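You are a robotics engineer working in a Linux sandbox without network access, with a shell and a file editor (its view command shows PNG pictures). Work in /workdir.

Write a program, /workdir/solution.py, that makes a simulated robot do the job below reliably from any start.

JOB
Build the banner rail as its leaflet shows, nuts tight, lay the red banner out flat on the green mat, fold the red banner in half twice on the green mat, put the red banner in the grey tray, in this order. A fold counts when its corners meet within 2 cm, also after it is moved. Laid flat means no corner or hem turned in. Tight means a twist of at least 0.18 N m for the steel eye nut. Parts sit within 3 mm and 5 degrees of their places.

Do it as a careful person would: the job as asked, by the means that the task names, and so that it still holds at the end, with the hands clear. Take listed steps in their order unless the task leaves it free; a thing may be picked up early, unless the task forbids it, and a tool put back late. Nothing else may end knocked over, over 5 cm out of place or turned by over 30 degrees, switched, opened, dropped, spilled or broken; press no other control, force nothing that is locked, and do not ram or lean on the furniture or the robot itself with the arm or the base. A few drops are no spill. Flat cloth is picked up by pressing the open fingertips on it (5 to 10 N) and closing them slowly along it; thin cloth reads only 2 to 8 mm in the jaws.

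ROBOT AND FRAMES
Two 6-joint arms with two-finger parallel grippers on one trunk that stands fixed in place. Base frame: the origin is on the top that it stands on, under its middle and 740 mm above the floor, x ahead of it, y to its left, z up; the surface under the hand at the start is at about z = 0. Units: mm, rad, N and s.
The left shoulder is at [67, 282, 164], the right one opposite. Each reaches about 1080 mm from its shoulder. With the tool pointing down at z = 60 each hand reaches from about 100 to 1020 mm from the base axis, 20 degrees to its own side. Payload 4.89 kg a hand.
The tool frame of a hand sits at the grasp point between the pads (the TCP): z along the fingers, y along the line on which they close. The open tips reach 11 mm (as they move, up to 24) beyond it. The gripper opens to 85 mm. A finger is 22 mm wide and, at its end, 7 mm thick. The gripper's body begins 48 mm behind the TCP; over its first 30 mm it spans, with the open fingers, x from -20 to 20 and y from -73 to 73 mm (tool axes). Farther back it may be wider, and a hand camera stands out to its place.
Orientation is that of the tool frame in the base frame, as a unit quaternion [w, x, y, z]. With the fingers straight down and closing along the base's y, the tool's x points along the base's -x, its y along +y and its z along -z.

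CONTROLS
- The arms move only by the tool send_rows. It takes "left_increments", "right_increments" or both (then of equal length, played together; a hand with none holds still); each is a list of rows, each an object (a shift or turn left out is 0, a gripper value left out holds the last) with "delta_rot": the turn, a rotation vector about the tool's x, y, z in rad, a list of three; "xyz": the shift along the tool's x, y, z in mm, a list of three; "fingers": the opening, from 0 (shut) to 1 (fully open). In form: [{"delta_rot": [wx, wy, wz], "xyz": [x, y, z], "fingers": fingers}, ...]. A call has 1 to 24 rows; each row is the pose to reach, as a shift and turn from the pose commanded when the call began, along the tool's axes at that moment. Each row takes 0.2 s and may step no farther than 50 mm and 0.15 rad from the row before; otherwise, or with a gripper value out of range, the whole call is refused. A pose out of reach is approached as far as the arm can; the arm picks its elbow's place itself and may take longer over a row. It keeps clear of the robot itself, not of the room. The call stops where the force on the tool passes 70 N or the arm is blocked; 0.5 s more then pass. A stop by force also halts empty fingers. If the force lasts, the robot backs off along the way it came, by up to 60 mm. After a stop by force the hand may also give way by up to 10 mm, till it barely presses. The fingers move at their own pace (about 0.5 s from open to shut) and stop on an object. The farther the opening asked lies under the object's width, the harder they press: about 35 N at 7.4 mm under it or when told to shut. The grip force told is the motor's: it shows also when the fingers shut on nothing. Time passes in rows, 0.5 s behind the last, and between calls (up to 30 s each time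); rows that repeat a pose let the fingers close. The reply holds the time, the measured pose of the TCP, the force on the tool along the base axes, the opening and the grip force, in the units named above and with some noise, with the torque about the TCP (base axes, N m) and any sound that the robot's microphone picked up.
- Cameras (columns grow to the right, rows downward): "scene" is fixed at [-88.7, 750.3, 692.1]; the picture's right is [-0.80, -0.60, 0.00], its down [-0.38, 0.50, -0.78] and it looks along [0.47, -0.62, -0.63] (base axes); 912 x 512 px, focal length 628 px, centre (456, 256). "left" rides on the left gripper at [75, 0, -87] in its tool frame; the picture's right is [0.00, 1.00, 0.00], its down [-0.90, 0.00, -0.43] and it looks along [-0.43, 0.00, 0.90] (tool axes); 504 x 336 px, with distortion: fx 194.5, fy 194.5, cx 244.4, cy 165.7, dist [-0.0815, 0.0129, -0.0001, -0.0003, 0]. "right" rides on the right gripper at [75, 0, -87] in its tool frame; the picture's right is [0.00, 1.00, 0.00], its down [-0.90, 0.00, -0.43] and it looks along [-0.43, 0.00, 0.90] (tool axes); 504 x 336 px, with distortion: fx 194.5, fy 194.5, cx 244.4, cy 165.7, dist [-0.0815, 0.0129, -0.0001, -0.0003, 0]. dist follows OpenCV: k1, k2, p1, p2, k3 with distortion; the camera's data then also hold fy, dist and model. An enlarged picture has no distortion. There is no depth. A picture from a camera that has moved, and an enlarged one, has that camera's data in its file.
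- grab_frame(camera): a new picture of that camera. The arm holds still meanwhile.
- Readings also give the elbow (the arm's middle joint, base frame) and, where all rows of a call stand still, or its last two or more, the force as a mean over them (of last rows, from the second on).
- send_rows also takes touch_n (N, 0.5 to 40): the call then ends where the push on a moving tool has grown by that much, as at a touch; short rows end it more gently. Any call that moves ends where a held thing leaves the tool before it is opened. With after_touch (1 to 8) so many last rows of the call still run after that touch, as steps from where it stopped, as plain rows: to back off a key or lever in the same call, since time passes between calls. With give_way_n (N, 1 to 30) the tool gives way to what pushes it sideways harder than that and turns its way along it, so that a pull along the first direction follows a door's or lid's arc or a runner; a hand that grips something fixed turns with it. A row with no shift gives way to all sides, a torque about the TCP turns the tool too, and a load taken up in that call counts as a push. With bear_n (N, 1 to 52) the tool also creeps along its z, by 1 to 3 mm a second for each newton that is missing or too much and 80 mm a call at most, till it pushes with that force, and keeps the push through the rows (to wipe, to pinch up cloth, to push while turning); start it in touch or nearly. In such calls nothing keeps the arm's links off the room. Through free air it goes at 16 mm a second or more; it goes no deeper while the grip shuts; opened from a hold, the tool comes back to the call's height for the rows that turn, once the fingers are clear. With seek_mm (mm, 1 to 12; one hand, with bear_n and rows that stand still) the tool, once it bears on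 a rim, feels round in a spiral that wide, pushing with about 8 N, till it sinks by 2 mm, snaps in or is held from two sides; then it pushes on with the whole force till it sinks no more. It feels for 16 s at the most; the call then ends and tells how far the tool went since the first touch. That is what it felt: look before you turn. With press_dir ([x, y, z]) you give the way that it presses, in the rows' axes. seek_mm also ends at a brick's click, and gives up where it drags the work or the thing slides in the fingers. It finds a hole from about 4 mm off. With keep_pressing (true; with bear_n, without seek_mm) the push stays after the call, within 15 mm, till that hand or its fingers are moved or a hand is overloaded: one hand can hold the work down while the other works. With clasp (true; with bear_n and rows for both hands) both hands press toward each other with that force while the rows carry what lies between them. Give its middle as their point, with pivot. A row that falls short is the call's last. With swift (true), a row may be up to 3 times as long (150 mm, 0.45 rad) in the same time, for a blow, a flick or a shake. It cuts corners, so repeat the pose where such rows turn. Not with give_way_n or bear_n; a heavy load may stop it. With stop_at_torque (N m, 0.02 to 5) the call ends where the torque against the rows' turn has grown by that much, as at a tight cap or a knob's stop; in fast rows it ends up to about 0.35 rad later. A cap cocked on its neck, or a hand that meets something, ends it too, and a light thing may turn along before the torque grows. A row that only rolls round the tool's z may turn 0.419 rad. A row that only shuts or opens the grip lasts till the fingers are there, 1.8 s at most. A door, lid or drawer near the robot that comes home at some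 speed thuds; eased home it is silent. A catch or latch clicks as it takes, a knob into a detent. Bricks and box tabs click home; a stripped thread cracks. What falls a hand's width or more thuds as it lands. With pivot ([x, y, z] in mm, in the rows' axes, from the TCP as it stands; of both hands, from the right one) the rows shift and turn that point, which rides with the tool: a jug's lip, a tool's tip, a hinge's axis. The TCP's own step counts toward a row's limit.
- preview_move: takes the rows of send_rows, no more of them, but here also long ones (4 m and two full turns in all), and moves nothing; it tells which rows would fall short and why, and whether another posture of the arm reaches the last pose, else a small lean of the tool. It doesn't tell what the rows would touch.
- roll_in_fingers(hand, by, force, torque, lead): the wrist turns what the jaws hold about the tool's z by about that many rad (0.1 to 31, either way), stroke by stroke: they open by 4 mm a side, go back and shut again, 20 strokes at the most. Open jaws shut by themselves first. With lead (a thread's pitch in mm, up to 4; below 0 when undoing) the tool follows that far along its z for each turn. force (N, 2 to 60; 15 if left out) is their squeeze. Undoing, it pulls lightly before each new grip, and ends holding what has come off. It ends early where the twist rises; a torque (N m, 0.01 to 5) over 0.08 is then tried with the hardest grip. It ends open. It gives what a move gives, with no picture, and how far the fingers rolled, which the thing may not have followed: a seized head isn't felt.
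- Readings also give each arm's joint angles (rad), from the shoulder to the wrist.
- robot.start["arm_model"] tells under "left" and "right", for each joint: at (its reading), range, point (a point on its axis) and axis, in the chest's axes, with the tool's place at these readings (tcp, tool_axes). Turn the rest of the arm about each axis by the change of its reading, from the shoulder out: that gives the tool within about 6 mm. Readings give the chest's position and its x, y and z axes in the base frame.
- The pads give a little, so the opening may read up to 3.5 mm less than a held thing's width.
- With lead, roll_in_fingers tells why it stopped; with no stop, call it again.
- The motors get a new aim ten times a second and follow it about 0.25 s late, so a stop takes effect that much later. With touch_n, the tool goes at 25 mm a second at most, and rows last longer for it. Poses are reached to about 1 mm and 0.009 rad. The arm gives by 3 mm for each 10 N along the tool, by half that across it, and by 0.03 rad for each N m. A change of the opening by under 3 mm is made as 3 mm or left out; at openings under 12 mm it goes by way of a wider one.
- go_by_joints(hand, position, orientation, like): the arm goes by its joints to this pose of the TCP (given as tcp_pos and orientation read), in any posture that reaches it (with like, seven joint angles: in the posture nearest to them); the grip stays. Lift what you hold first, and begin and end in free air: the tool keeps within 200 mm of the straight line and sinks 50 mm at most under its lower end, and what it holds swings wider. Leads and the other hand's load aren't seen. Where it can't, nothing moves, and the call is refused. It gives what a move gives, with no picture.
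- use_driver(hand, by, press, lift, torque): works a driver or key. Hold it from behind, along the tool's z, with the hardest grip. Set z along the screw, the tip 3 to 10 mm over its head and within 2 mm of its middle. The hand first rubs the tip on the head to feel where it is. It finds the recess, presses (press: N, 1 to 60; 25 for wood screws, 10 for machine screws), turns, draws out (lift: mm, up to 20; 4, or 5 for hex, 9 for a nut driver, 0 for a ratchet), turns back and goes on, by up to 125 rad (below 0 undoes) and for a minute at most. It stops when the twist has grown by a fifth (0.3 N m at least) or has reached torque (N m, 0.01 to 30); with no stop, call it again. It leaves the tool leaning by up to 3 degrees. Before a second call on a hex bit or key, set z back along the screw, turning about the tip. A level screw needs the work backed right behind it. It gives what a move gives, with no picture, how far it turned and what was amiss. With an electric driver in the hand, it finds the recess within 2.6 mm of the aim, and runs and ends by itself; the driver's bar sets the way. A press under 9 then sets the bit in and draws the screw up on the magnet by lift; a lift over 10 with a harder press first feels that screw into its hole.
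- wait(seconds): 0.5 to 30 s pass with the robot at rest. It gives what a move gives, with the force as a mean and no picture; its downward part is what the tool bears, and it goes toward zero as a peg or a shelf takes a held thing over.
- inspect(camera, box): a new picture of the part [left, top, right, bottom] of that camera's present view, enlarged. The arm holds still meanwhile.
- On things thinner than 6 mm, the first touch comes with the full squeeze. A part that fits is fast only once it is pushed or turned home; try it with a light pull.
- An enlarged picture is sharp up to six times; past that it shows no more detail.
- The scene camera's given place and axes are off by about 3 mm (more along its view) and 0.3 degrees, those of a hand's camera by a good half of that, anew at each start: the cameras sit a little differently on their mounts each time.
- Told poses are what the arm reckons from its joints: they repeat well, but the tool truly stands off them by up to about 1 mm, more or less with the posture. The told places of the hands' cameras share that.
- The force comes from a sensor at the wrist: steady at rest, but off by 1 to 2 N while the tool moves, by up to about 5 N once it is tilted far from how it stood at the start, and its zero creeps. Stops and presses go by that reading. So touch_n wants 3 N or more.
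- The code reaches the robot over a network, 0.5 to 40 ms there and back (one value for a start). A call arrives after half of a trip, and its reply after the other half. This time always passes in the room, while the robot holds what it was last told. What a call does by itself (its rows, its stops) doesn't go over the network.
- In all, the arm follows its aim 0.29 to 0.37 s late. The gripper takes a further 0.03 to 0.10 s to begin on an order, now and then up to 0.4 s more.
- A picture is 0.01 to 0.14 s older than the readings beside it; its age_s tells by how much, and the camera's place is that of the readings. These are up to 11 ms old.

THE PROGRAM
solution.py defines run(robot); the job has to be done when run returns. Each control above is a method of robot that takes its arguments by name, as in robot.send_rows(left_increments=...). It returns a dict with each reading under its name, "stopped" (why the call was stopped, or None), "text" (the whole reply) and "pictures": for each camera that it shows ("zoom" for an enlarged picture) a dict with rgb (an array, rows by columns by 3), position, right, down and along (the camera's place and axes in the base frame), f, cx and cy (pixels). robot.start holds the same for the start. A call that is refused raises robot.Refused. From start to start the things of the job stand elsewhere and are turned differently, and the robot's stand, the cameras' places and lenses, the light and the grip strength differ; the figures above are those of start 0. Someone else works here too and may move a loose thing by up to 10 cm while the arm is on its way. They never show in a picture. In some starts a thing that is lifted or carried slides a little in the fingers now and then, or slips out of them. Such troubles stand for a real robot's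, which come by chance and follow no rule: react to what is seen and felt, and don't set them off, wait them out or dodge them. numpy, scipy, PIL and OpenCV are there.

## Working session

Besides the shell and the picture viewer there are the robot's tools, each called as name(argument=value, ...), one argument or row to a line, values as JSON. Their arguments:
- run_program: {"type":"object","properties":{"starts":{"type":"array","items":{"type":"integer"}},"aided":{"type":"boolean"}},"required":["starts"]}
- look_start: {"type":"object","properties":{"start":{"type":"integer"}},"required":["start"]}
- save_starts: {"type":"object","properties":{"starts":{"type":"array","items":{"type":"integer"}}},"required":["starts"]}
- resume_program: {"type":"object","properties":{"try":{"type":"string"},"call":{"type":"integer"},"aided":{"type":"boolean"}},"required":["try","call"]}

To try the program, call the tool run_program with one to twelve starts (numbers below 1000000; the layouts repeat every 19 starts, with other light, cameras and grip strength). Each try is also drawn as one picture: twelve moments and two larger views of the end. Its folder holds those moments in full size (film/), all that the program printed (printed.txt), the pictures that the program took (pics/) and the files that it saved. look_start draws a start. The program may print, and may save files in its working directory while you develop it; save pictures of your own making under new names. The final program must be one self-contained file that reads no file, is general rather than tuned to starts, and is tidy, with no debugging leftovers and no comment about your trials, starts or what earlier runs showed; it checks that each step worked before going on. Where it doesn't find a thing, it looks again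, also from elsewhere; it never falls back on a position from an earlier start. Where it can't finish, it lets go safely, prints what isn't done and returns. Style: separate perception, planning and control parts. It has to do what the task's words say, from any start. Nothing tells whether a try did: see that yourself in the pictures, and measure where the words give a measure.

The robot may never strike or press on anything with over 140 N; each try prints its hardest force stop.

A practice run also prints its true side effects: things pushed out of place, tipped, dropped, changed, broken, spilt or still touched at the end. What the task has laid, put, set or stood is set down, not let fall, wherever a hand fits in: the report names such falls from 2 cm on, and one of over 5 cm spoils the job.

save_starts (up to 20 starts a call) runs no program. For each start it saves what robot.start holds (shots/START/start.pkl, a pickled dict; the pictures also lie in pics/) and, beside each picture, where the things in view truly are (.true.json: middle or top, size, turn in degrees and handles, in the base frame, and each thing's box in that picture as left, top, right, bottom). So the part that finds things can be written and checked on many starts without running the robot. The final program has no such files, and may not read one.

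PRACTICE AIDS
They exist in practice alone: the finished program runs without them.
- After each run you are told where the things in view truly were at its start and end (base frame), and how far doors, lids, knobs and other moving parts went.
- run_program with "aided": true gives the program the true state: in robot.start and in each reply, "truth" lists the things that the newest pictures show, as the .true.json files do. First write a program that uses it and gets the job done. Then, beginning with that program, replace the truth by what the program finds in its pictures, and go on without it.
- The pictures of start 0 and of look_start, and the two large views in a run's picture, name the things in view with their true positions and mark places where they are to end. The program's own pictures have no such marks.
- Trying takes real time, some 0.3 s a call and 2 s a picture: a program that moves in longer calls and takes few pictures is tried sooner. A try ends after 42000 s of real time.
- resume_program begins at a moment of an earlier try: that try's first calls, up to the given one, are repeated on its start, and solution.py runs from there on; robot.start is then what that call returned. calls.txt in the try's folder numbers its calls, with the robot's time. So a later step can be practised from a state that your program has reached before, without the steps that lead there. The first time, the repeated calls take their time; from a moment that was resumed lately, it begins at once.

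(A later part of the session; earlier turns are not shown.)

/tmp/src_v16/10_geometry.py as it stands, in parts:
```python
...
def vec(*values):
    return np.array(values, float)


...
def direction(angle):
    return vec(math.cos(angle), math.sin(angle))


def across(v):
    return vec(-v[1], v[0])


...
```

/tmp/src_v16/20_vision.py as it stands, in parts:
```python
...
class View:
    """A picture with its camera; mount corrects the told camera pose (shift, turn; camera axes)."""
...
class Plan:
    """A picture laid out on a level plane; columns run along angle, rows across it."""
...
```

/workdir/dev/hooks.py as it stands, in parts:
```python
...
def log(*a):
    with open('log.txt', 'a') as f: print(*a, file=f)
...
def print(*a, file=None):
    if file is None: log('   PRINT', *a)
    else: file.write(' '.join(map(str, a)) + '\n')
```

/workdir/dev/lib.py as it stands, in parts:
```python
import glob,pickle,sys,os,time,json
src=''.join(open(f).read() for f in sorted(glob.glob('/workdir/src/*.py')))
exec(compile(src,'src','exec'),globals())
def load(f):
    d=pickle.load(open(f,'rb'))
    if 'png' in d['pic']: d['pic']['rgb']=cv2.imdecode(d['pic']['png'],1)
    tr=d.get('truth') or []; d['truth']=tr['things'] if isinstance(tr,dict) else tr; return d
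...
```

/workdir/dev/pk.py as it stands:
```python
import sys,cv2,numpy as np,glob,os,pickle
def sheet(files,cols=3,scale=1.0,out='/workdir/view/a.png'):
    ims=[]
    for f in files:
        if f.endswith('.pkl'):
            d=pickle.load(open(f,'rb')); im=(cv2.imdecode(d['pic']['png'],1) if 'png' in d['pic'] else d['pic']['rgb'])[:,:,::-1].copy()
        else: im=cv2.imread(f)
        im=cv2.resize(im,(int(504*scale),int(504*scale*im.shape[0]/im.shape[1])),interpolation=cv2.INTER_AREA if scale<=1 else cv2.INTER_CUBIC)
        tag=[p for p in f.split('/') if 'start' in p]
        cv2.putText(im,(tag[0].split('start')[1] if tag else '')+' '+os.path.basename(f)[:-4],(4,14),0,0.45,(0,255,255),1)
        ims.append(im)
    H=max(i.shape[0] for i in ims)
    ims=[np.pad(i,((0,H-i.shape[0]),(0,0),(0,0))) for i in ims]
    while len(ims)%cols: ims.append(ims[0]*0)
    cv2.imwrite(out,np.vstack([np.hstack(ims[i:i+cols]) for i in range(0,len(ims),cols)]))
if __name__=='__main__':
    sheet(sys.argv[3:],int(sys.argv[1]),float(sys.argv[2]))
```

View /workdir/view/a.png

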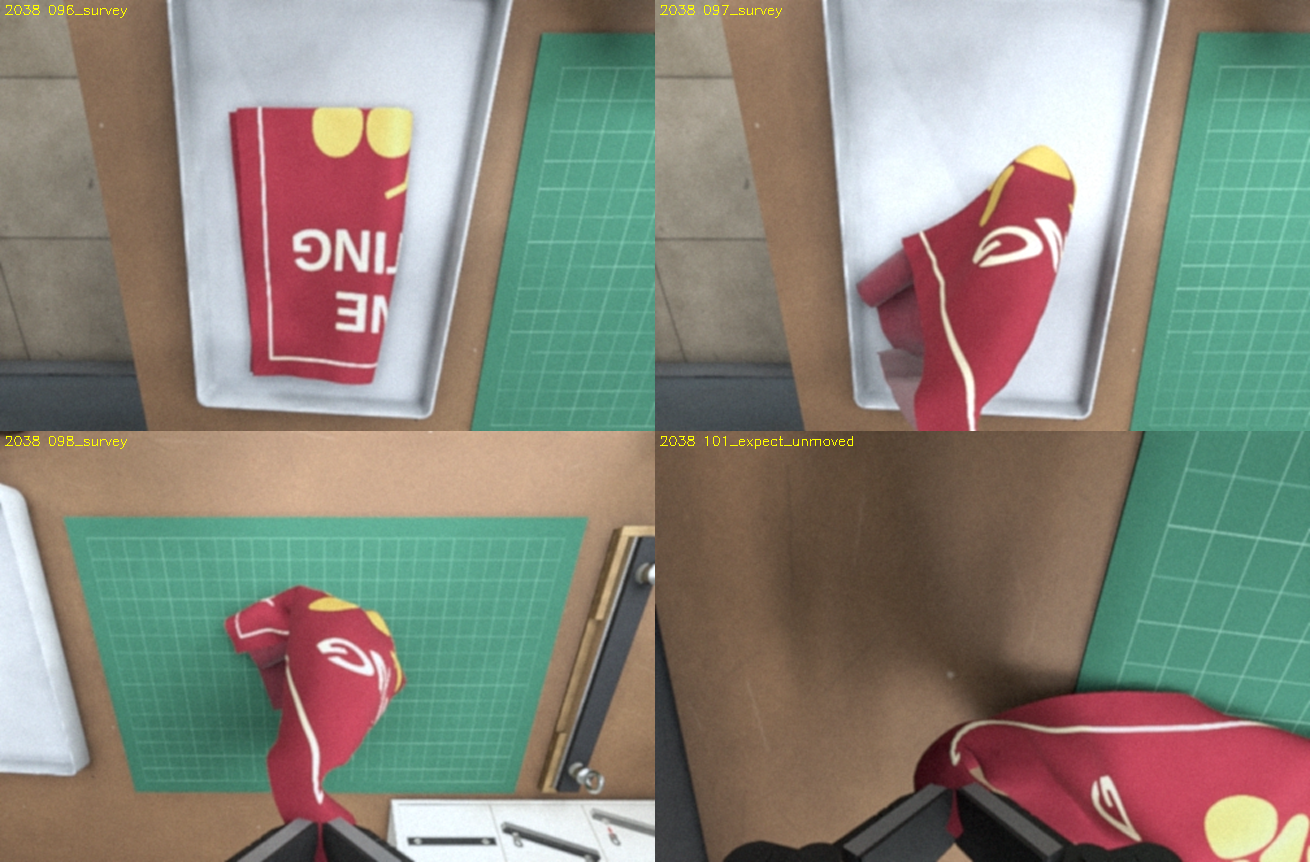

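```bash
cd /workdir; python - <<'EOF'
import glob,re
n=0;bad=[]
for f in sorted(glob.glob('runs/*/log.txt')):
    L=open(f).read().split('\n')
    for i,l in enumerate(L):
        if 'press<wipe' in l:
            n+=1
            for m in L[i+1:i+2]:
                w=[float(x) for x in re.findall(r' w([\d.]+)',m)]
                if w and max(abs(x-30) for x in w)>0.9: bad.append((f,m[:170]))
print(n,len(bad))
for b in bad[-20:]: print(*b)
EOF
grep -n "STEP\|= pinch\|pinched\|PRINT\|= tips\|= NO\|= COR\|= OPP\|C laid" runs/108_start436/log.txt | sed -n '/o0.53/,$p' | cut -c1-200 | head -70
```

```text
356 0
605:   = STEP survey area 0.53/o0.53
607:   = pinch [r (373.9,-218.7) in74 yaw-0.29]
614:   C laid (356,-253,4) (514,-274,6) (316,29,4) (503,103,17) open 0.53 top 36.0
617:   C pinched False (356,-253,4) (514,-274,6) (316,29,4) (503,103,17) open 0.53 top 36.0
618:   PRINT trying again: the fingers did not get the banner
628:   = STEP survey area 0.53/o0.53
630:   = pinch [r (523.3,63.2) in-70 yaw3.49]
636:   C pinched True (356,-240,4) (514,-270,6) (328,39,4) (509,84,16) open 0.52 top 52.0
637:   = COR
643:   = tips (294.3,-216.5) k2.3 d160 (348.6,32.1) k0.6 d377 (365.8,21.8) k-1.2 d366 (521.1,-216.5) k-1.9 d204
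644:   = pinch [l (339.1,-11.4) in-111 yaw-0.37]
650:   C pinched True (382,-149,4) (347,-46,22) (385,-243,4) (399,-348,23) open 0.39 top 108.0
651:   = OPP
657:   C laid (386,14,10) (511,51,5) (275,-211,8) (456,-259,6) open 0.52 top 48.0
663:   = tips (275.7,-206.2) k4.4 d222 (392.6,19.7) k1.7 d289 (525.0,-61.0) k-1.0 d193 (455.1,-313.9) k-1.7 d74 (524.9,-284.4) k-1.8 d47 (523.6,108.4) k-2.0 d361
664:   = NONXT
665:   C laid (392,20,10) (534,84,12) (277,-202,8) (456,-259,6) open 0.54 top 48.0
674:   = STEP survey area 0.58/o0.57
676:   = pinch [r (304.5,-173.2) in56 yaw-0.59]
683:   C laid (392,20,10) (534,84,12) (276,-201,9) (474,-264,13) open 0.57 top 40.0
686:   C pinched False (392,20,10) (534,84,12) (276,-201,9) (474,-264,13) open 0.57 top 40.0
687:   PRINT trying again: the fingers did not get the banner
697:   = STEP survey area 0.58/o0.57
699:   = pinch [r (438.0,-279.5) in136 yaw0.79]
705:   C pinched True (392,20,10) (534,84,12) (275,-202,7) (460,-242,11) open 0.55 top 44.0
706:   = COR
712:   = tips (456.7,-216.5) k2.2 d163 (332.2,-216.5) k0.4 d146 (384.0,51.8) k-0.6 d395 (507.6,-55.1) k-1.7 d320 (470.7,22.2) k-2.0 d379 (433.2,59.4) k-2.8 d407
713:   = pinch [l (380.1,10.6) in-110 yaw-0.35]
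719:   C pinched True (388,-22,4) (399,-7,4) (397,-335,4) (379,-337,21) open 0.35 top 88.0
720:   = OPP
726:   C laid (330,85,10) (503,112,4) (336,-227,6) (487,-254,5) open 0.52 top 29.0
732:   = tips (339.7,-221.4) k4.5 d158 (335.7,91.4) k2.4 d386 (527.7,-297.7) k1.0 d51 (525.5,141.1) k1.0 d403 (528.0,-63.3) k-2.0 d200 (528.0,100.7) k-2.0 d363 (493.4,-307.9) k-3.0 d48
733:   = NONXT
734:   C laid (336,92,11) (538,151,4) (339,-218,6) (487,-254,5) open 0.54 top 37.0
740:   = STEP survey area 0.58/o0.56
742:   = pinch [r (371.8,-192.5) in69 yaw-0.37]
749:   C laid (334,79,10) (531,151,4) (351,-217,8) (512,-271,14) open 0.55 top 37.0
752:   C pinched False (334,79,10) (531,151,4) (351,-217,8) (512,-271,14) open 0.55 top 37.0
753:   PRINT trying again: the fingers did not get the banner
760:   = STEP survey area 0.57/o0.55
762:   = pinch [r (507.3,121.2) in-131 yaw2.43]
768:   C pinched True (336,79,11) (515,108,10) (351,-217,8) (512,-271,14) open 0.52 top 53.0
769:   = COR
775:   = tips (442.4,-216.5) k2.2 d156 (323.2,-216.5) k1.4 d149 (361.4,63.8) k0.2 d407 (427.6,64.8) k-1.3 d412 (461.4,-45.6) k-2.0 d313 (460.8,-94.1) k-3.0 d268
776:   = pinch [l (357.2,23.1) in-108 yaw-0.32]
783:   C laid (430,-275,4) (356,-339,50) (360,-116,4) (362,22,4) open 0.35 top 87.0
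786:   C pinched False (429,-276,4) (356,-339,50) (359,-114,4) (374,54,4) open 0.36 top 87.0
790:   = tips (324.6,-216.5) k2.4 d148 (441.3,-216.5) k2.2 d156 (442.4,66.8) k0.3 d416 (371.7,66.6) k-0.8 d410
791:   = pinch [l (444.0,20.0) in-77 yaw0.22]
797:   C pinched True (429,-277,4) (356,-339,50) (361,-113,4) (397,33,4) open 0.34 top 87.0
798:   = OPP
805:   C laid (314,-261,4) (469,-289,5) (372,0,6) (428,69,4) open 0.49 top 36.0
811:   = tips (316.0,-263.4) k4.3 d177 (465.8,153.7) k-0.8 d429 (525.9,-73.0) k-1.0 d204 (516.1,-285.1) k-2.0 d26 (379.9,70.1) k-2.0 d362 (361.9,32.1) k-2.0 d333 (523.5,-260.6) k-3.0 d34
812:   = NONXT
813:   C laid (315,-256,4) (469,-289,5) (376,2,6) (425,91,4) open 0.52 top 36.0
819:   = STEP survey area 0.56/o0.54
821:   = pinch [r (326.1,-218.7) in81 yaw-0.17]
828:   C laid (310,-254,4) (467,-295,7) (376,2,6) (425,91,4) open 0.54 top 41.0
831:   C pinched False (310,-254,4) (467,-295,7) (376,2,6) (425,91,4) open 0.54 top 41.0
832:   PRINT trying again: the fingers did not get the banner
839:   = STEP survey area 0.56/o0.54
841:   = pinch [r (475.3,-284.4) in166 yaw1.32]
847:   C pinched True (308,-252,4) (450,-303,31) (376,2,6) (425,91,4) open 0.52 top 54.0
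848:   = COR
854:   = tips (327.2,-216.5) k1.2 d147 (474.5,-216.5) k0.4 d173 (432.1,64.7) k-0.7 d412 (522.8,-63.8) k-2.0 d319 (507.8,54.9) k-2.6 d420 (511.9,-104.3) k-3.0 d280
855:   = pinch [l (416.4,26.6) in-126 yaw-0.63]
861:   C pinched True (361,-271,4) (356,-352,69) (376,-28,4) (423,25,4) open 0.42 top 94.0
862:   = OPP
869:   C laid (342,-205,6) (477,-292,6) (290,42,4) (484,83,7) open 0.54 top 33.0
875:   = tips (349.3,-195.1) k4.4 d165 (301.4,50.1) k2.4 d378 (457.1,136.0) k-0.2 d414 (528.4,107.8) k-0.8 d386 (507.6,-316.2) k-3.0 d43 (526.5,-63.3) k-3.0 d216 (479.9,-294.2) k-3.0 d23
```

```bash
cd /workdir; python dev/pk.py 4 0.8 $(ls runs/108_start436/*survey.pkl | head -16)
```

```text
(no output)
```

View /workdir/view/a.png

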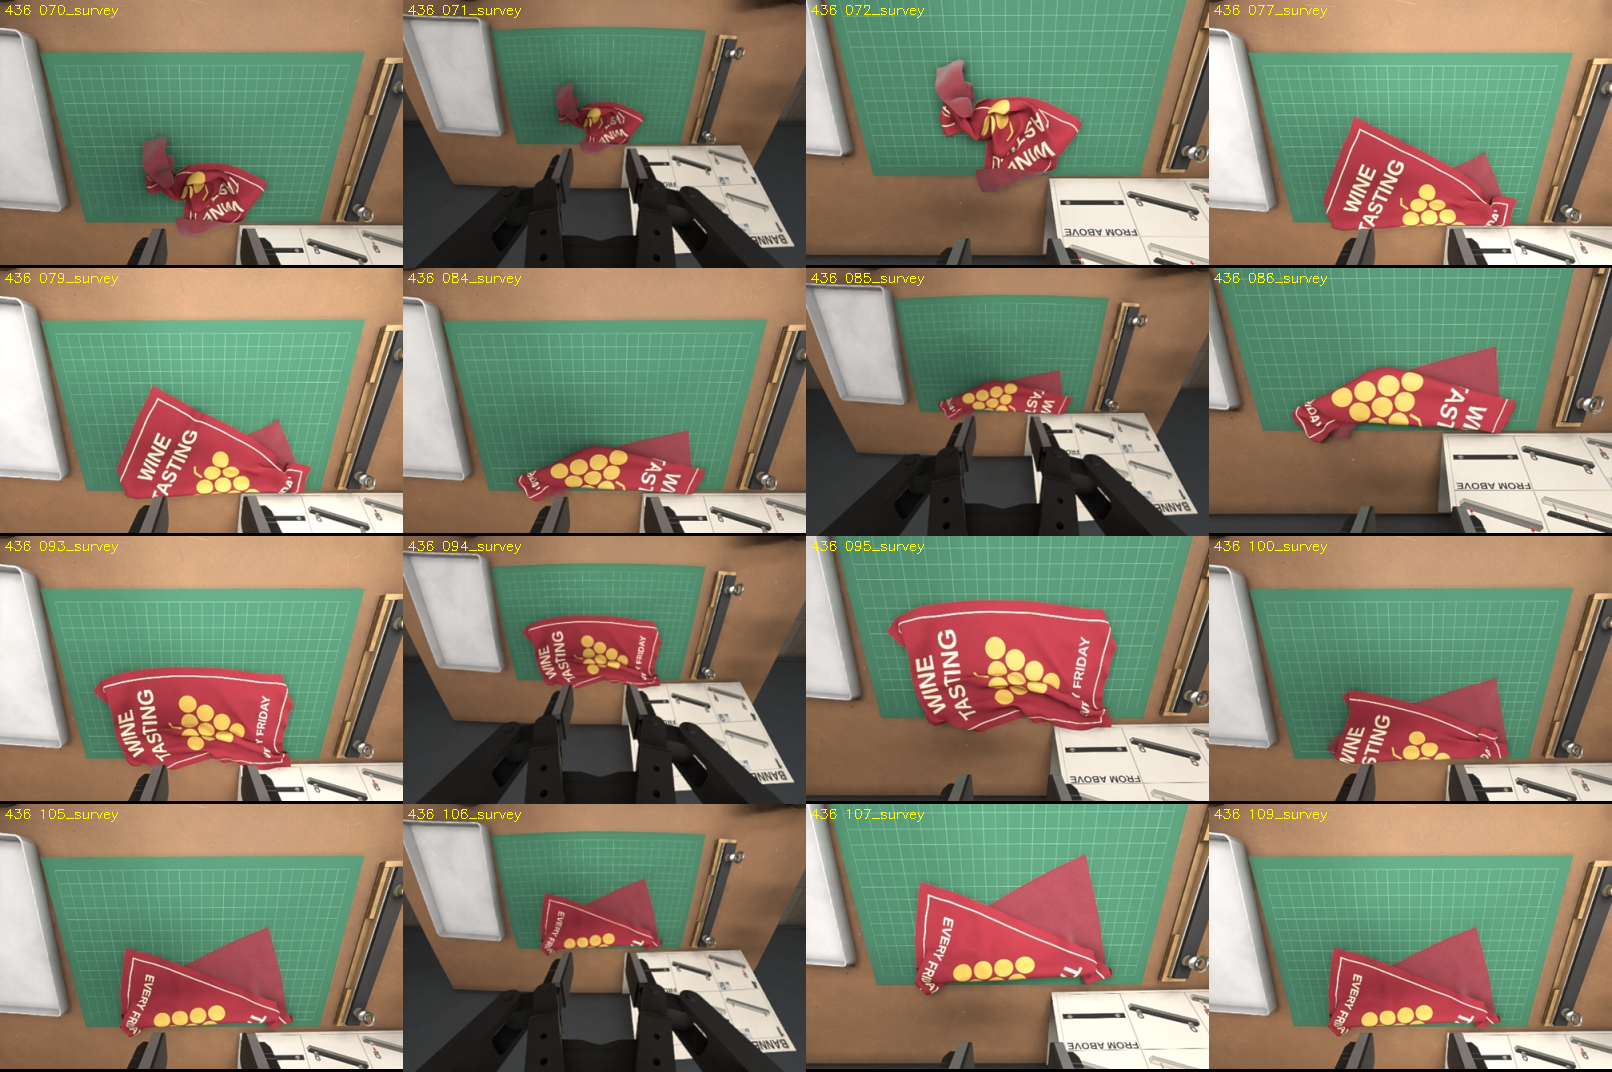

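```bash
cd /workdir; sed -n '607,617p;676,686p;742,752p' runs/108_start436/log.txt | cut -c1-200; echo; for s in 435 436 434 2040 439 433; do echo == $s; grep -A7 "= pinch \[" runs/108_start$s/log.txt | grep "= pinch\|press<pinch\|rise<pinch" | sed 's/.*= pinch/\nP/; s/^[0-9]* [0-9.]* //; s/T[-0-9.]* j[-0-9.]*//g; s/press<pinch bear_n=7//; s/rise<pinch *r([^)]*) F([^)]*)//; s/rise<pinch *l([^)]*) F([^)]*)//' | tr '\n' ' ' | sed 's/ P /\nP /g' | cut -c1-130 | grep -v "\] \[" | head -24; echo; done
```

```text
   = pinch [r (373.9,-218.7) in74 yaw-0.29]
445 668.4 come_over<come_down  l(402.9,343.2,279.3) F(0.1,0.4,-0.2) T0.00 j-0.18 w44.7 r(374.7,-219.2,100.6) F(-0.4,0.5,1.7) T-0.04 j0.48 w44.1 
446   pic 108_expect_unmoved
447 669.7 come_down<pinch  r(373.8,-219.2,38.2) F(-0.5,0.6,1.1) T-0.03 j0.48 w44.1 
448 672.8 press<pinch bear_n=7 r(380.0,-197.4,30.0) F(-0.8,-0.3,1.1) T-0.04 j0.54 w0.0 
449 673.8 rise<pinch  r(380.0,-197.5,55.3) F(-0.4,-0.2,0.1) T-0.04 j0.54 w0.0 
450 674.6 rise<pinch  r(380.1,-197.4,35.3) F(-0.6,0.2,1.0) T0.00 j0.54 w0.0 
   C laid (356,-253,4) (514,-274,6) (316,29,4) (503,103,17) open 0.53 top 36.0
451 677.0 press<unpinch bear_n=5 r(374.2,-218.7,30.1) F(-0.6,0.8,1.3) T-0.02 j0.48 w44.1 
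452 678.3 rise<unpinch  r(374.3,-218.6,90.7) F(-0.4,0.9,0.8) T-0.05 j0.48 w44.1 
   C pinched False (356,-253,4) (514,-274,6) (316,29,4) (503,103,17) open 0.53 top 36.0
   = pinch [r (304.5,-173.2) in56 yaw-0.59]
490 731.9 come_over<come_down  l(402.8,343.0,279.8) F(-0.4,0.5,-0.3) T0.01 j-0.17 w44.1 r(303.8,-172.8,99.9) F(-0.4,-0.1,0.5) T-0.02 j0.99 w44.1 
491   pic 119_expect_unmoved
492 733.2 come_down<pinch  r(304.6,-172.6,38.8) F(-0.4,0.4,1.3) T-0.03 j0.99 w44.1 
493 736.2 press<pinch bear_n=7 r(316.6,-154.3,29.7) F(-1.0,-0.2,1.1) T-0.02 j1.02 w0.0 
494 737.3 rise<pinch  r(316.8,-154.6,55.2) F(-1.1,0.6,0.1) T-0.03 j1.02 w0.0 
495 738.1 rise<pinch  r(316.9,-154.1,35.3) F(-0.9,-0.4,1.5) T-0.02 j1.02 w0.0 
   C laid (392,20,10) (534,84,12) (276,-201,9) (474,-264,13) open 0.57 top 40.0
496 740.5 press<unpinch bear_n=5 r(304.6,-172.1,29.7) F(-0.4,-0.1,0.6) T-0.01 j0.99 w43.7 
497 741.8 rise<unpinch  r(304.3,-172.1,90.2) F(-1.0,0.1,0.4) T-0.04 j0.99 w43.7 
   C pinched False (392,20,10) (534,84,12) (276,-201,9) (474,-264,13) open 0.57 top 40.0
   = pinch [r (371.8,-192.5) in69 yaw-0.37]
532 793.5 come_over<come_down  l(403.1,342.6,279.7) F(0.4,0.7,0.0) T0.01 j-0.17 w44.1 r(371.2,-192.8,101.1) F(-0.8,0.1,1.1) T-0.02 j0.64 w44.3 
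533   pic 128_expect_unmoved
534 794.7 come_down<pinch  r(371.6,-192.8,38.4) F(-0.6,0.4,1.2) T-0.02 j0.64 w44.3 
535 798.4 press<pinch bear_n=7 r(380.1,-172.2,28.2) F(-6.2,-2.4,24.6) T-0.04 j0.69 w0.0 
536 799.6 rise<pinch  r(379.3,-172.1,61.4) F(-0.5,0.5,0.0) T-0.03 j0.69 w0.0 
537 800.5 rise<pinch  r(379.9,-172.9,41.4) F(-0.5,0.4,1.0) T-0.03 j0.69 w0.0 
   C laid (334,79,10) (531,151,4) (351,-217,8) (512,-271,14) open 0.55 top 37.0
538 802.9 press<unpinch bear_n=5 r(371.7,-193.3,35.3) F(0.0,1.1,0.6) T-0.03 j0.64 w43.7 
539 804.1 rise<unpinch  r(371.7,-193.4,94.7) F(-0.6,0.6,0.4) T-0.05 j0.64 w43.7 
   C pinched False (334,79,10) (531,151,4) (351,-217,8) (512,-271,14) open 0.55 top 37.0

== 435

P [r (457.6,-180.3) in146 yaw0.97]  r(439.1,-167.7,29.1) F(0.2,0.1,4.0)  w2.3    w2.3  
P [l (336.4,28.5) in-89 yaw0.01]  l(336.6,5.7,31.8) F(-3.0,0.9,13.0)  w3.4    w1.9  
P [r (330.6,-108.8) in69 yaw-0.36]  r(338.5,-88.1,29.4) F(-0.9,-0.9,5.2)  w0.0    w0.0    w0.0  
P [r (493.3,-254.4) in118 yaw0.49]  r(483.8,-235.3,31.5) F(0.3,-1.2,6.3)  w6.8    w4.6  
P [l (451.2,-29.5) in-103 yaw-0.22]  l(447.3,-51.0,29.2) F(-0.3,2.5,6.9)  w2.3    w2.3  
P [r (325.7,-176.8) in82 yaw-0.14]  r(329.0,-154.4,29.3) F(-0.4,-1.2,5.7)  w0.0    w0.0    w0.0  
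P [r (486.6,69.9) in-84 yaw3.24]  r(488.9,49.2,29.6) F(-1.4,2.5,7.0)  w6.5    w1.5  
P [l (373.0,10.9) in-75 yaw0.26]  l(378.9,-10.5,29.2) F(-0.6,3.0,8.6)  w6.8    w2.3  
P [r (497.3,87.0) in-78 yaw3.35]  r(501.8,66.4,28.9) F(-1.5,2.2,7.6)  w2.3    w2.3  
P [l (446.7,40.3) in-60 yaw0.52]  l(458.2,20.9,28.9) F(-1.3,0.6,6.8)  w1.9    w1.9  
P [r (347.0,-178.1) in65 yaw-0.44]  r(356.4,-158.6,28.8) F(-0.6,-0.7,5.0)  w0.0    w0.0 STOP the held thing left the tool; the com
P [r (434.3,108.3) in-149 yaw2.11]  r(415.6,97.6,28.6) F(1.0,2.0,7.5)  w2.3    w2.3  
P [l (339.9,51.6) in-68 yaw0.39]  l(349.8,31.1,29.0) F(-2.1,2.9,9.0)  w4.9    w2.3  
P [r (356.6,-199.1) in66 yaw-0.41]  r(364.7,-178.6,29.6) F(-1.2,-1.3,5.8)  w1.9    w1.9  
P [l (273.0,-102.3) in-106 yaw-0.28]  l(267.3,-123.2,30.5) F(-0.7,2.0,7.8)  w4.6    w3.4  
P [r (408.7,-273.4) in131 yaw0.71]  r(394.6,-256.1,28.9) F(-0.2,-0.6,2.1)  w0.0    w0.0    w0.0  
P [r (305.5,-74.1) in28 yaw-1.08]  r(324.1,-63.6,29.6) F(-1.1,-0.2,1.9)  w0.0    w0.0    w0.0  
P [r (419.5,-125.0) in92 yaw0.03]  r(419.8,-124.2,29.3) F(-0.8,-0.5,6.4)  w4.9    w4.9  
P [r (359.0,-224.0) in-116 yaw2.69]  r(349.6,-244.2,29.1) F(0.5,0.2,4.1)  w2.7    w2.7  
P [l (417.2,52.8) in-68 yaw0.39]  l(426.5,31.2,31.3) F(-0.1,-0.7,10.9)  w6.5    w4.6  
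P [r (359.1,-200.4) in68 yaw-0.39]  r(367.9,-180.0,29.4) F(-1.2,-2.1,10.1)  w1.9    w1.9  
P [l (327.6,-78.4) in-99 yaw-0.15]  l(324.7,-101.0,29.4) F(-0.5,2.4,7.0)  w6.1    w1.9  
P [r (277.4,-158.9) in51 yaw-0.68]  r(290.9,-142.0,29.0) F(-0.5,-0.6,2.7)  w0.0    w0.0    w0.0  

== 436

P [r (466.6,21.7) in-33 yaw-2.15]  r(484.8,10.0,29.2) F(-1.7,2.2,7.4)  w2.3    w2.3  
P [l (376.9,-15.3) in-67 yaw0.39]  l(386.2,-35.9,30.0) F(-0.9,2.4,8.7)  w3.1    w2.7  
P [r (330.9,-172.9) in63 yaw-0.46]  r(340.1,-152.7,28.1) F(-3.0,-1.3,13.7)  w0.0    w0.0    w0.0  
P [r (536.0,107.1) in-102 yaw2.93]  r(515.8,90.1,31.0) F(-1.1,2.4,7.7)  w4.0    w3.6  
P [l (313.9,22.7) in-96 yaw-0.11]  l(312.2,1.7,29.7) F(-0.2,2.8,9.0)  w6.1    w3.1  
P [r (532.2,74.3) in-106 yaw2.86]  r(514.1,58.0,32.3) F(1.0,4.4,9.6)  w6.1    w2.1  
P [l (454.7,-25.4) in-88 yaw0.04]  l(457.3,-48.1,30.2) F(0.4,2.3,7.9)  w0.0    w0.0    w0.0  
P [l (380.8,-17.6) in-160 yaw-1.22]  l(361.7,-26.0,30.6) F(1.9,1.5,6.6)  w6.1    w3.6  
P [r (513.0,-278.7) in-166 yaw1.81]  r(491.6,-283.6,29.6) F(1.2,0.0,5.4)  w7.1    w6.3  
P [l (339.2,-13.2) in-94 yaw-0.07]  l(338.1,-35.1,31.1) F(-1.6,3.2,12.5)  w6.3    w2.1  
P [r (529.5,93.9) in-81 yaw3.30]  r(523.6,71.4,31.1) F(-1.8,2.8,6.6)  w2.7    w2.7  
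P [l (339.2,2.5) in-127 yaw-0.64]  l(327.2,-14.8,29.5) F(1.9,1.7,5.9)  w2.3    w2.1  
P [r (373.9,-218.7) in74 yaw-0.29]  r(380.0,-197.4,30.0) F(-0.8,-0.3,1.1)  w0.0    w0.0    w0.0  
P [r (523.3,63.2) in-70 yaw3.49]  r(514.2,37.9,30.9) F(-2.1,2.5,5.5)  w5.7    w2.7  
P [l (339.1,-11.4) in-111 yaw-0.37]  l(331.8,-32.1,29.7) F(0.7,1.5,10.8)  w7.1    w3.1  
P [r (304.5,-173.2) in56 yaw-0.59]  r(316.6,-154.3,29.7) F(-1.0,-0.2,1.1)  w0.0    w0.0    w0.0  
P [r (438.0,-279.5) in136 yaw0.79]  r(422.6,-264.2,28.4) F(-0.1,-0.7,6.3)  w5.2    w2.3  
P [l (380.1,10.6) in-110 yaw-0.35]  l(374.0,-10.3,29.9) F(-0.3,3.1,7.3)  w2.7    w2.7  
P [r (371.8,-192.5) in69 yaw-0.37]  r(380.1,-172.2,28.2) F(-6.2,-2.4,24.6)  w0.0    w0.0    w0.0  
P [r (507.3,121.2) in-131 yaw2.43]  r(494.6,104.5,30.0) F(0.9,2.2,7.0)  w5.7    w2.7  
P [l (357.2,23.1) in-108 yaw-0.32]  l(350.8,1.6,29.2) F(-0.1,1.9,8.2)  w0.0    w0.0 STOP the held thing left the tool; the command
P [l (444.0,20.0) in-77 yaw0.22]  l(449.9,-1.6,29.2) F(0.6,1.7,9.5)  w3.6    w3.6  
P [r (326.1,-218.7) in81 yaw-0.17]  r(329.9,-197.2,28.5) F(-0.1,0.2,2.2)  w0.0    w0.0    w0.0  

== 434

P [r (450.0,-191.0) in132 yaw0.73]  r(436.9,-175.1,29.6) F(1.3,-1.2,6.7)  w0.0    w0.0    w0.0  
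P [r (485.7,-171.8) in-100 yaw2.97]  r(482.1,-193.0,29.1) F(-0.7,3.0,6.8)  w2.9    w2.5  
P [l (333.1,64.9) in-90 yaw-0.01]  l(333.1,43.7,30.1) F(-0.3,3.0,9.7)  w2.9    w2.9  
P [l (316.5,14.0) in-67 yaw0.40]  l(325.2,-5.6,28.4) F(-0.2,2.4,8.0)  w2.5    w2.5  
P [r (549.1,-603.4) in177 yaw1.53]  r(527.3,-602.5,31.9) F(2.0,0.7,6.0)  w2.5    w2.5  
P [l (366.1,80.1) in-120 yaw-0.53]  l(355.2,61.0,28.2) F(-1.0,2.2,10.3)  w2.5    w2.5  
P [l (362.5,20.3) in-66 yaw0.41]  l(371.3,0.2,28.2) F(-0.8,1.7,8.2)  w3.2    w2.5  

== 2040

P [r (321.1,20.7) in-18 yaw-1.88]  r(341.9,14.6,29.5) F(-0.7,0.6,8.3)  w7.1    w2.7  
P [l (360.5,-37.6) in-144 yaw-0.94]  l(343.8,-50.6,28.9) F(2.2,1.2,6.4)  w2.7    w2.7  
P [r (491.3,74.7) in-149 yaw2.11]  r(473.6,64.1,27.8) F(1.5,-0.8,8.2)  w2.4    w2.4  
P [l (302.6,80.4) in-54 yaw0.63]  l(315.7,62.4,28.4) F(-1.0,3.0,10.2)  w3.2    w2.4  
P [r (327.3,-172.4) in57 yaw-0.58]  r(339.8,-154.5,28.6) F(-0.6,-1.0,5.9)  w2.7    w2.7  
P [l (312.4,-60.4) in-121 yaw-0.54]  l(302.1,-79.7,28.3) F(1.7,1.9,6.4)  w2.7    w2.7  
P [r (437.4,-302.2) in72 yaw-0.31]  r(444.6,-282.0,28.5) F(-0.3,-2.7,9.6)  w6.0    w3.2  
P [l (318.8,25.9) in-26 yaw1.11]  l(338.1,16.2,28.4) F(-2.5,1.2,8.5)  w2.4    w2.4  
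P [r (467.5,100.3) in-12 yaw-1.79]  r(488.5,96.0,27.7) F(-1.8,0.7,9.1)  w2.4    w2.4  
P [l (379.9,51.2) in-33 yaw1.00]  l(398.1,39.5,28.5) F(-0.7,2.1,7.7)  w2.4    w2.4  
P [r (350.0,-170.5) in64 yaw-0.45]  r(359.9,-150.9,28.5) F(-1.9,-1.4,11.8)  w2.4    w2.4  
P [l (330.4,73.9) in-105 yaw-0.26]  l(324.7,52.6,29.1) F(-0.3,1.8,8.2)  w1.5    w1.2  
P [l (326.8,-15.4) in-58 yaw0.55]  l(339.0,-34.1,28.5) F(0.3,2.5,7.0)  w2.4    w2.4  

== 439

P [r (368.6,-42.3) in-39 yaw-2.25]  r(385.8,-55.5,29.8) F(0.1,1.8,5.7)  w2.0    w2.0  
P [l (436.8,-47.4) in-139 yaw-0.85]  l(419.3,-62.6,28.7) F(1.0,0.5,6.2)  w2.3    w2.3  
P [r (511.1,81.4) in-154 yaw2.02]  r(486.9,83.6,30.5) F(1.3,0.9,8.3)  w1.6    w1.6  
P [l (343.5,47.7) in-127 yaw-0.64]  l(331.9,29.9,28.2) F(0.7,2.1,7.2)  w2.9    w2.9  
P [r (270.3,-151.4) in51 yaw-0.67]  r(282.8,-134.1,28.6) F(0.4,0.5,1.5)  w2.3    w2.3  
P [l (323.9,73.0) in-96 yaw-0.10]  l(321.6,51.3,28.6) F(0.2,2.3,7.0)  w1.3    w1.3  
P [l (306.8,-18.3) in-56 yaw0.59]  l(318.6,-37.0,28.5) F(-2.1,1.6,8.8)  w5.2    w2.0  

== 433

P [r (464.4,-58.2) in-177 yaw1.62]  r(443.2,-59.6,28.7) F(2.4,0.2,6.2)  w4.4    w2.4  
P [l (414.0,39.3) in-106 yaw-0.27]  l(408.5,18.3,28.6) F(1.0,1.3,7.3)  w3.5    w2.0  
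P [l (285.0,-36.3) in-56 yaw0.60]  l(297.1,-55.3,28.7) F(-1.9,0.9,7.4)  w1.5    w1.5  
P [r (259.0,-214.5) in88 yaw-0.03]  r(260.3,-191.3,28.7) F(1.2,1.1,7.7)  w2.4    w2.4  
P [l (388.6,83.1) in-60 yaw0.53]  l(400.2,64.9,28.4) F(-1.4,2.0,8.5)  w5.5    w2.4  
P [l (279.6,-39.5) in-52 yaw0.67]  l(293.6,-57.0,28.6) F(-1.5,1.4,8.0)  w4.4    w2.0  
```

```bash
cd /workdir; cat > dev/pp.py <<'EOF'
# draw the first-corner pinches of a run on their hover pictures
import sys,re,pickle,glob,cv2,numpy as np
src=''.join(open(f).read() for f in sorted(glob.glob('/workdir/src/*.py'))); exec(src)
ims=[]
for R in sys.argv[2:]:
    L=open(R+'/log.txt').read().split('\n')
    for i,l in enumerate(L):
        m=re.match(r'\s+= pinch \[r \(([-\d.]+),([-\d.]+)\) in([-\d]+) yaw[-\d.]+\]$',l)
        if not m: continue
        pic=next((x.split()[-1] for x in L[i:i+5] if 'pic' in x),None); res=next((x for x in L[i:i+14] if 'pinched' in x),'')
        if not pic or (sys.argv[1]=='bad')!=('False' in res): continue
        d=pickle.load(open(R+'/'+pic+'.pkl','rb')); p=d['pic']; p['rgb']=cv2.imdecode(p['png'],1)
        v=View(p,d['mount']); spot=vec(float(m[1]),float(m[2])); a=math.radians(float(m[3]))
        pl=Plan(v,spot,80,5.0,0.5); im=np.ascontiguousarray(pl.rgb.astype(np.uint8)[...,::-1])
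        for s in (-1,1):
            q=[spot+direction(a)*s*(22+u)+across(direction(a))*w for u,w in ((0,-11),(7,-11),(7,11),(0,11))]
            cv2.polylines(im,[((np.array(q)-spot)/0.5+160).astype(np.int32)],True,(255,0,0) if s>0 else (0,255,255),1)
        cv2.putText(im,R.split('start')[1]+' '+pic[:3],(4,14),0,0.5,(255,255,255),1); ims.append(im[:320,:320])
while len(ims)%5: ims.append(ims[0]*0)
cv2.imwrite('/workdir/view/a.png',np.vstack([np.hstack(ims[i:i+5]) for i in range(0,min(len(ims),20),5)]))
EOF
python dev/pp.py bad runs/108_start435 runs/108_start436 runs/108_start434
```

```text
(no output)
```

View /workdir/view/a.png

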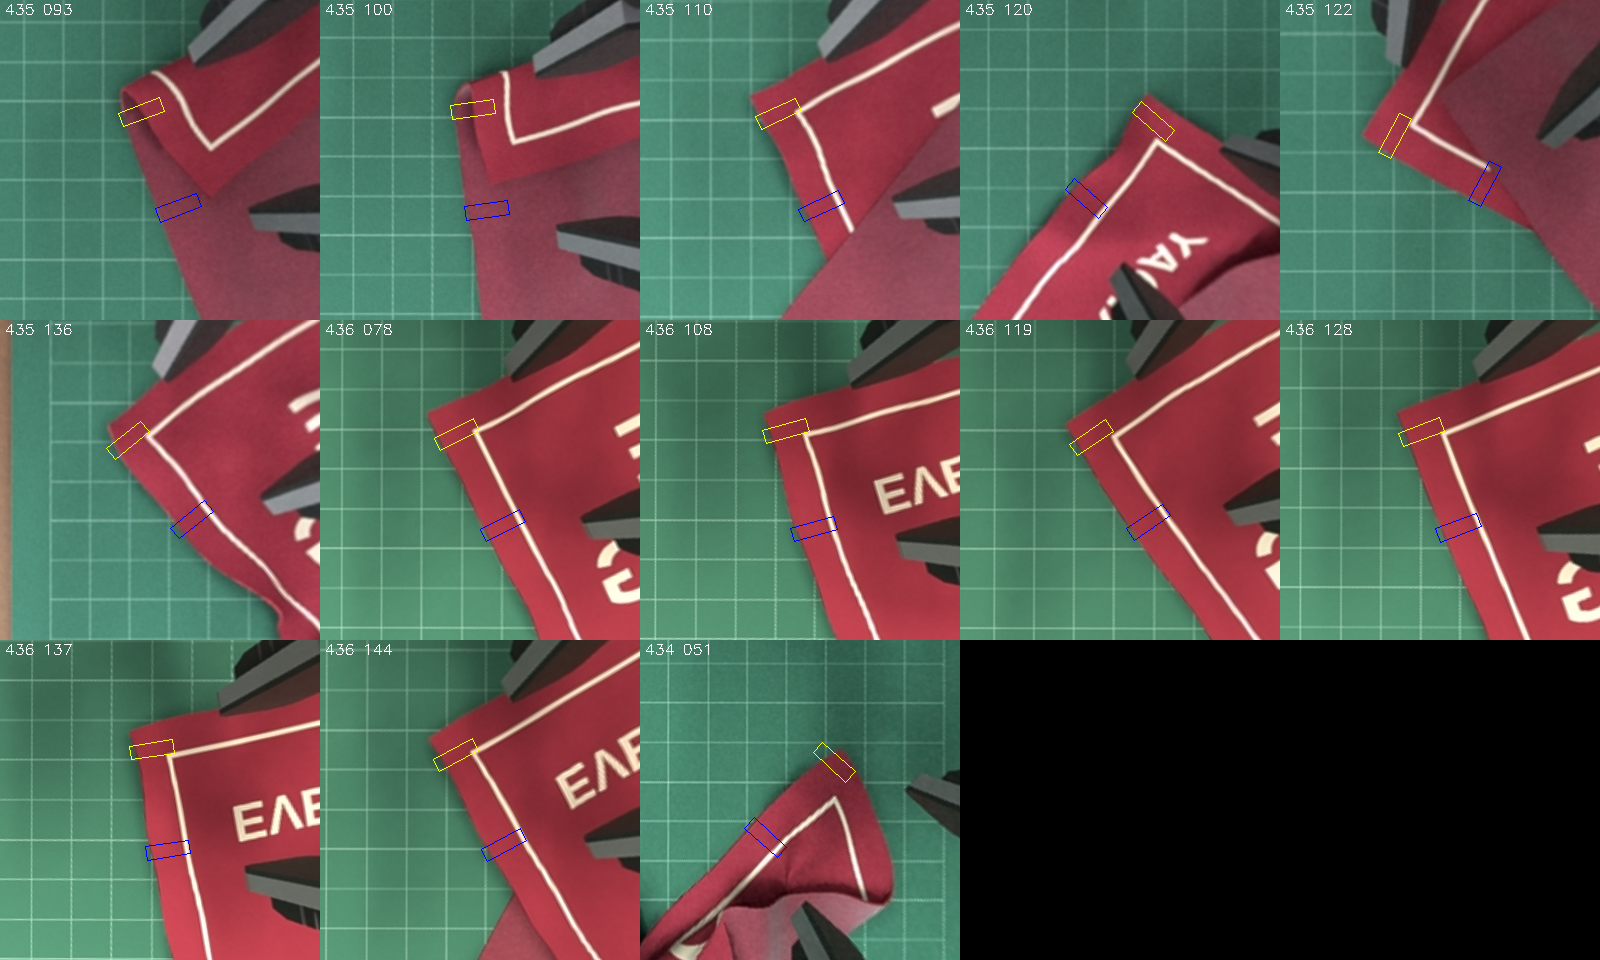

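```bash
cd /workdir; python - <<'EOF'
import glob,re,numpy as np
rows=[]
for f in sorted(glob.glob('runs/*/log.txt')):
    if int(f[5:8])<70: continue
    L=[l for l in open(f).read().split('\n') if re.match(r'\d+ [\d.]+ ',l)]
    for i,l in enumerate(L):
        if 'press<pinch' in l and 'come_down' in L[i-1] and 'rise' in L[i+1]:
            P=r'([lr])\(([-\d.]+),([-\d.]+),([-\d.]+)\) F\(([-\d.]+),([-\d.]+),([-\d.]+)\) T\S+ j\S+ w([\d.]+)'
            a,b,c=(re.findall(P,x) for x in L[i-1:i+2])
            if len(a)==len(b)==len(c):
                for x,y,z in zip(a,b,c): rows.append((float(x[3]),float(x[6]),float(y[3]),float(y[6]),float(z[7])>0.4))
R=np.array(rows); print(len(R))
for name,m in (('start high',R[:,0]>36),('start low',R[:,0]<=36)):
    for lo,hi in ((-5,-0.5),(-0.5,0),(0,0.4),(0.4,0.8),(0.8,1.1),(1.1,2),(2,50)):
        k=m&(R[:,1]>=lo)&(R[:,1]<hi)
        if k.any(): print(name,'free-air Fz %.1f..%.1f'%(lo,hi),'n',k.sum(),'caught %.2f'%R[k,4].mean(),'end force<3: %.2f'%(R[k,3]<3).mean())
for lo,hi in ((-5,3),(3,5),(5,10),(10,15),(15,99)):
    k=(R[:,3]>=lo)&(R[:,3]<hi); print('end force',lo,hi,k.sum(),'caught %.2f'%R[k,4].mean())
EOF
```

```text
Traceback (most recent call last):
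  File "<stdin>", line 7, in <module>
IndexError: list index out of range
```

```bash
cd /workdir; cat > dev/ps.py <<'EOF'
import glob,re,sys,numpy as np
rows=[]
for f in sorted(glob.glob('/workdir/runs/*/log.txt')):
    if not int(sys.argv[1])<=int(f[14:17])<=int(sys.argv[2]): continue
    L=[l for l in open(f).read().split('\n') if re.match(r'\d+ [\d.]+ ',l)]
    for i,l in enumerate(L[:-1]):
        if 'press<pinch' in l and 'come_down' in L[i-1] and 'rise' in L[i+1]:
            P=r'([lr])\(([-\d.]+),([-\d.]+),([-\d.]+)\) F\(([-\d.]+),([-\d.]+),([-\d.]+)\) T\S+ j\S+ w([\d.]+)'
            a,b,c=(re.findall(P,x) for x in L[i-1:i+2])
            if len(a)==len(b)==len(c):
                for x,y,z in zip(a,b,c): rows.append((float(x[3]),float(x[6]),float(y[3]),float(y[6]),float(z[7])>0.4))
R=np.array(rows); print(len(R))
for name,m in (('start high',R[:,0]>36),('start low',R[:,0]<=36)):
    for lo,hi in ((-5,-0.5),(-0.5,0),(0,0.4),(0.4,0.8),(0.8,1.1),(1.1,2),(2,50)):
        k=m&(R[:,1]>=lo)&(R[:,1]<hi)
        if k.any(): print(name,'free-air Fz %.1f..%.1f'%(lo,hi),'n',k.sum(),'caught %.2f'%R[k,4].mean(),'end force<3: %.2f'%(R[k,3]<3).mean())
for lo,hi in ((-5,3),(3,5),(5,10),(10,15),(15,99)):
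    k=(R[:,3]>=lo)&(R[:,3]<hi)
    if k.any(): print('end force',lo,hi,k.sum(),'caught %.2f'%R[k,4].mean())
EOF
python dev/ps.py 70 108
```

```text
652
start high free-air Fz -5.0..-0.5 n 5 caught 1.00 end force<3: 0.00
start high free-air Fz -0.5..0.0 n 26 caught 1.00 end force<3: 0.08
start high free-air Fz 0.0..0.4 n 56 caught 0.96 end force<3: 0.05
start high free-air Fz 0.4..0.8 n 49 caught 0.98 end force<3: 0.04
start high free-air Fz 0.8..1.1 n 30 caught 0.87 end force<3: 0.07
start high free-air Fz 1.1..2.0 n 28 caught 0.61 end force<3: 0.25
start high free-air Fz 2.0..50.0 n 2 caught 1.00 end force<3: 0.00
start low free-air Fz -5.0..-0.5 n 13 caught 0.92 end force<3: 0.00
start low free-air Fz -0.5..0.0 n 76 caught 0.99 end force<3: 0.01
start low free-air Fz 0.0..0.4 n 155 caught 0.99 end force<3: 0.00
start low free-air Fz 0.4..0.8 n 141 caught 0.96 end force<3: 0.02
start low free-air Fz 0.8..1.1 n 44 caught 0.98 end force<3: 0.05
start low free-air Fz 1.1..2.0 n 24 caught 1.00 end force<3: 0.00
start low free-air Fz 2.0..50.0 n 3 caught 1.00 end force<3: 0.00
end force -5 3 22 caught 0.64
end force 3 5 17 caught 1.00
end force 5 10 555 caught 0.97
end force 10 15 43 caught 0.95
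end force 15 99 15 caught 0.93
```

```bash
cd /workdir; python - <<'EOF'
import pickle,glob
prev=None
for f in sorted(glob.glob('runs/108_start436/*.pkl')):
    d=pickle.load(open(f,'rb'))
    t=[x for x in d['truth'] if 'leaflet' in x['name']]
    if t:
        c=(t[0].get('centre'),t[0].get('yaw'))
        if c!=prev: print(f,c); prev=c
EOF
grep -n "find_leaflet" runs/108_start436/log.txt; grep -n "did not get where" -B6 -A3 runs/108_start433/log.txt | cut -c1-220
```

```text
runs/108_start436/001___init__.pkl ([644.0, 200.0, 133.0], -90.0)
runs/108_start436/092_look_from_left.pkl ([650.0, 202.0, 133.0], -89.0)
7:   = find_leaflet [box (648.5,214.0) 90.0 (458.0,195.0)]
476-363   pic 071_survey
477-   C survey (500,129,4) (285,160,22) (249,-263,4) (526,-266,4) open 0.95 top 22.0
478-   = STEP survey area 0.96/o0.95
479-   = sheet sides (414.7,257.4,437.9,277.1) gaps (5.5,2.9,2.6,1.5) dents (10.0,5.9,4.5,2.4) skew 2 (533.1,146.5) (277.0,172.1) (244.9,-264.7) (522.0,-268.0)
480-   = slide l(503.9,118.1)+(-4.8,25.4) r(303.7,144.7)+(-27.7,3.3)
481-364 574.4 come_over<come_down  l(500.5,136.5,139.8) F(-0.2,0.7,0.0) T-0.01 j-1.14 w20.0 r(308.5,134.0,139.6) F(-0.3,0.1,-0.7) T0.00 j-0.58 w20.0 
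482:   PRINT trying again: the left hand did not get where it was sent
483-365 575.4 recover<do  l(500.5,136.6,139.9) F(-0.2,0.5,0.2) T-0.01 j-1.14 w44.0 r(308.5,133.9,139.6) F(-0.2,0.2,-0.7) T0.02 j-0.58 w44.0 
484-366 576.2 withdraw<recover  l(500.5,136.6,139.9) F(-0.1,0.4,0.1) T-0.01 j-1.14 w44.0 
485-368 577.1 edge_aside<withdraw  l(521.5,123.7,139.7) F(-0.5,0.1,0.0) T-0.01 j-1.13 w44.0 
```

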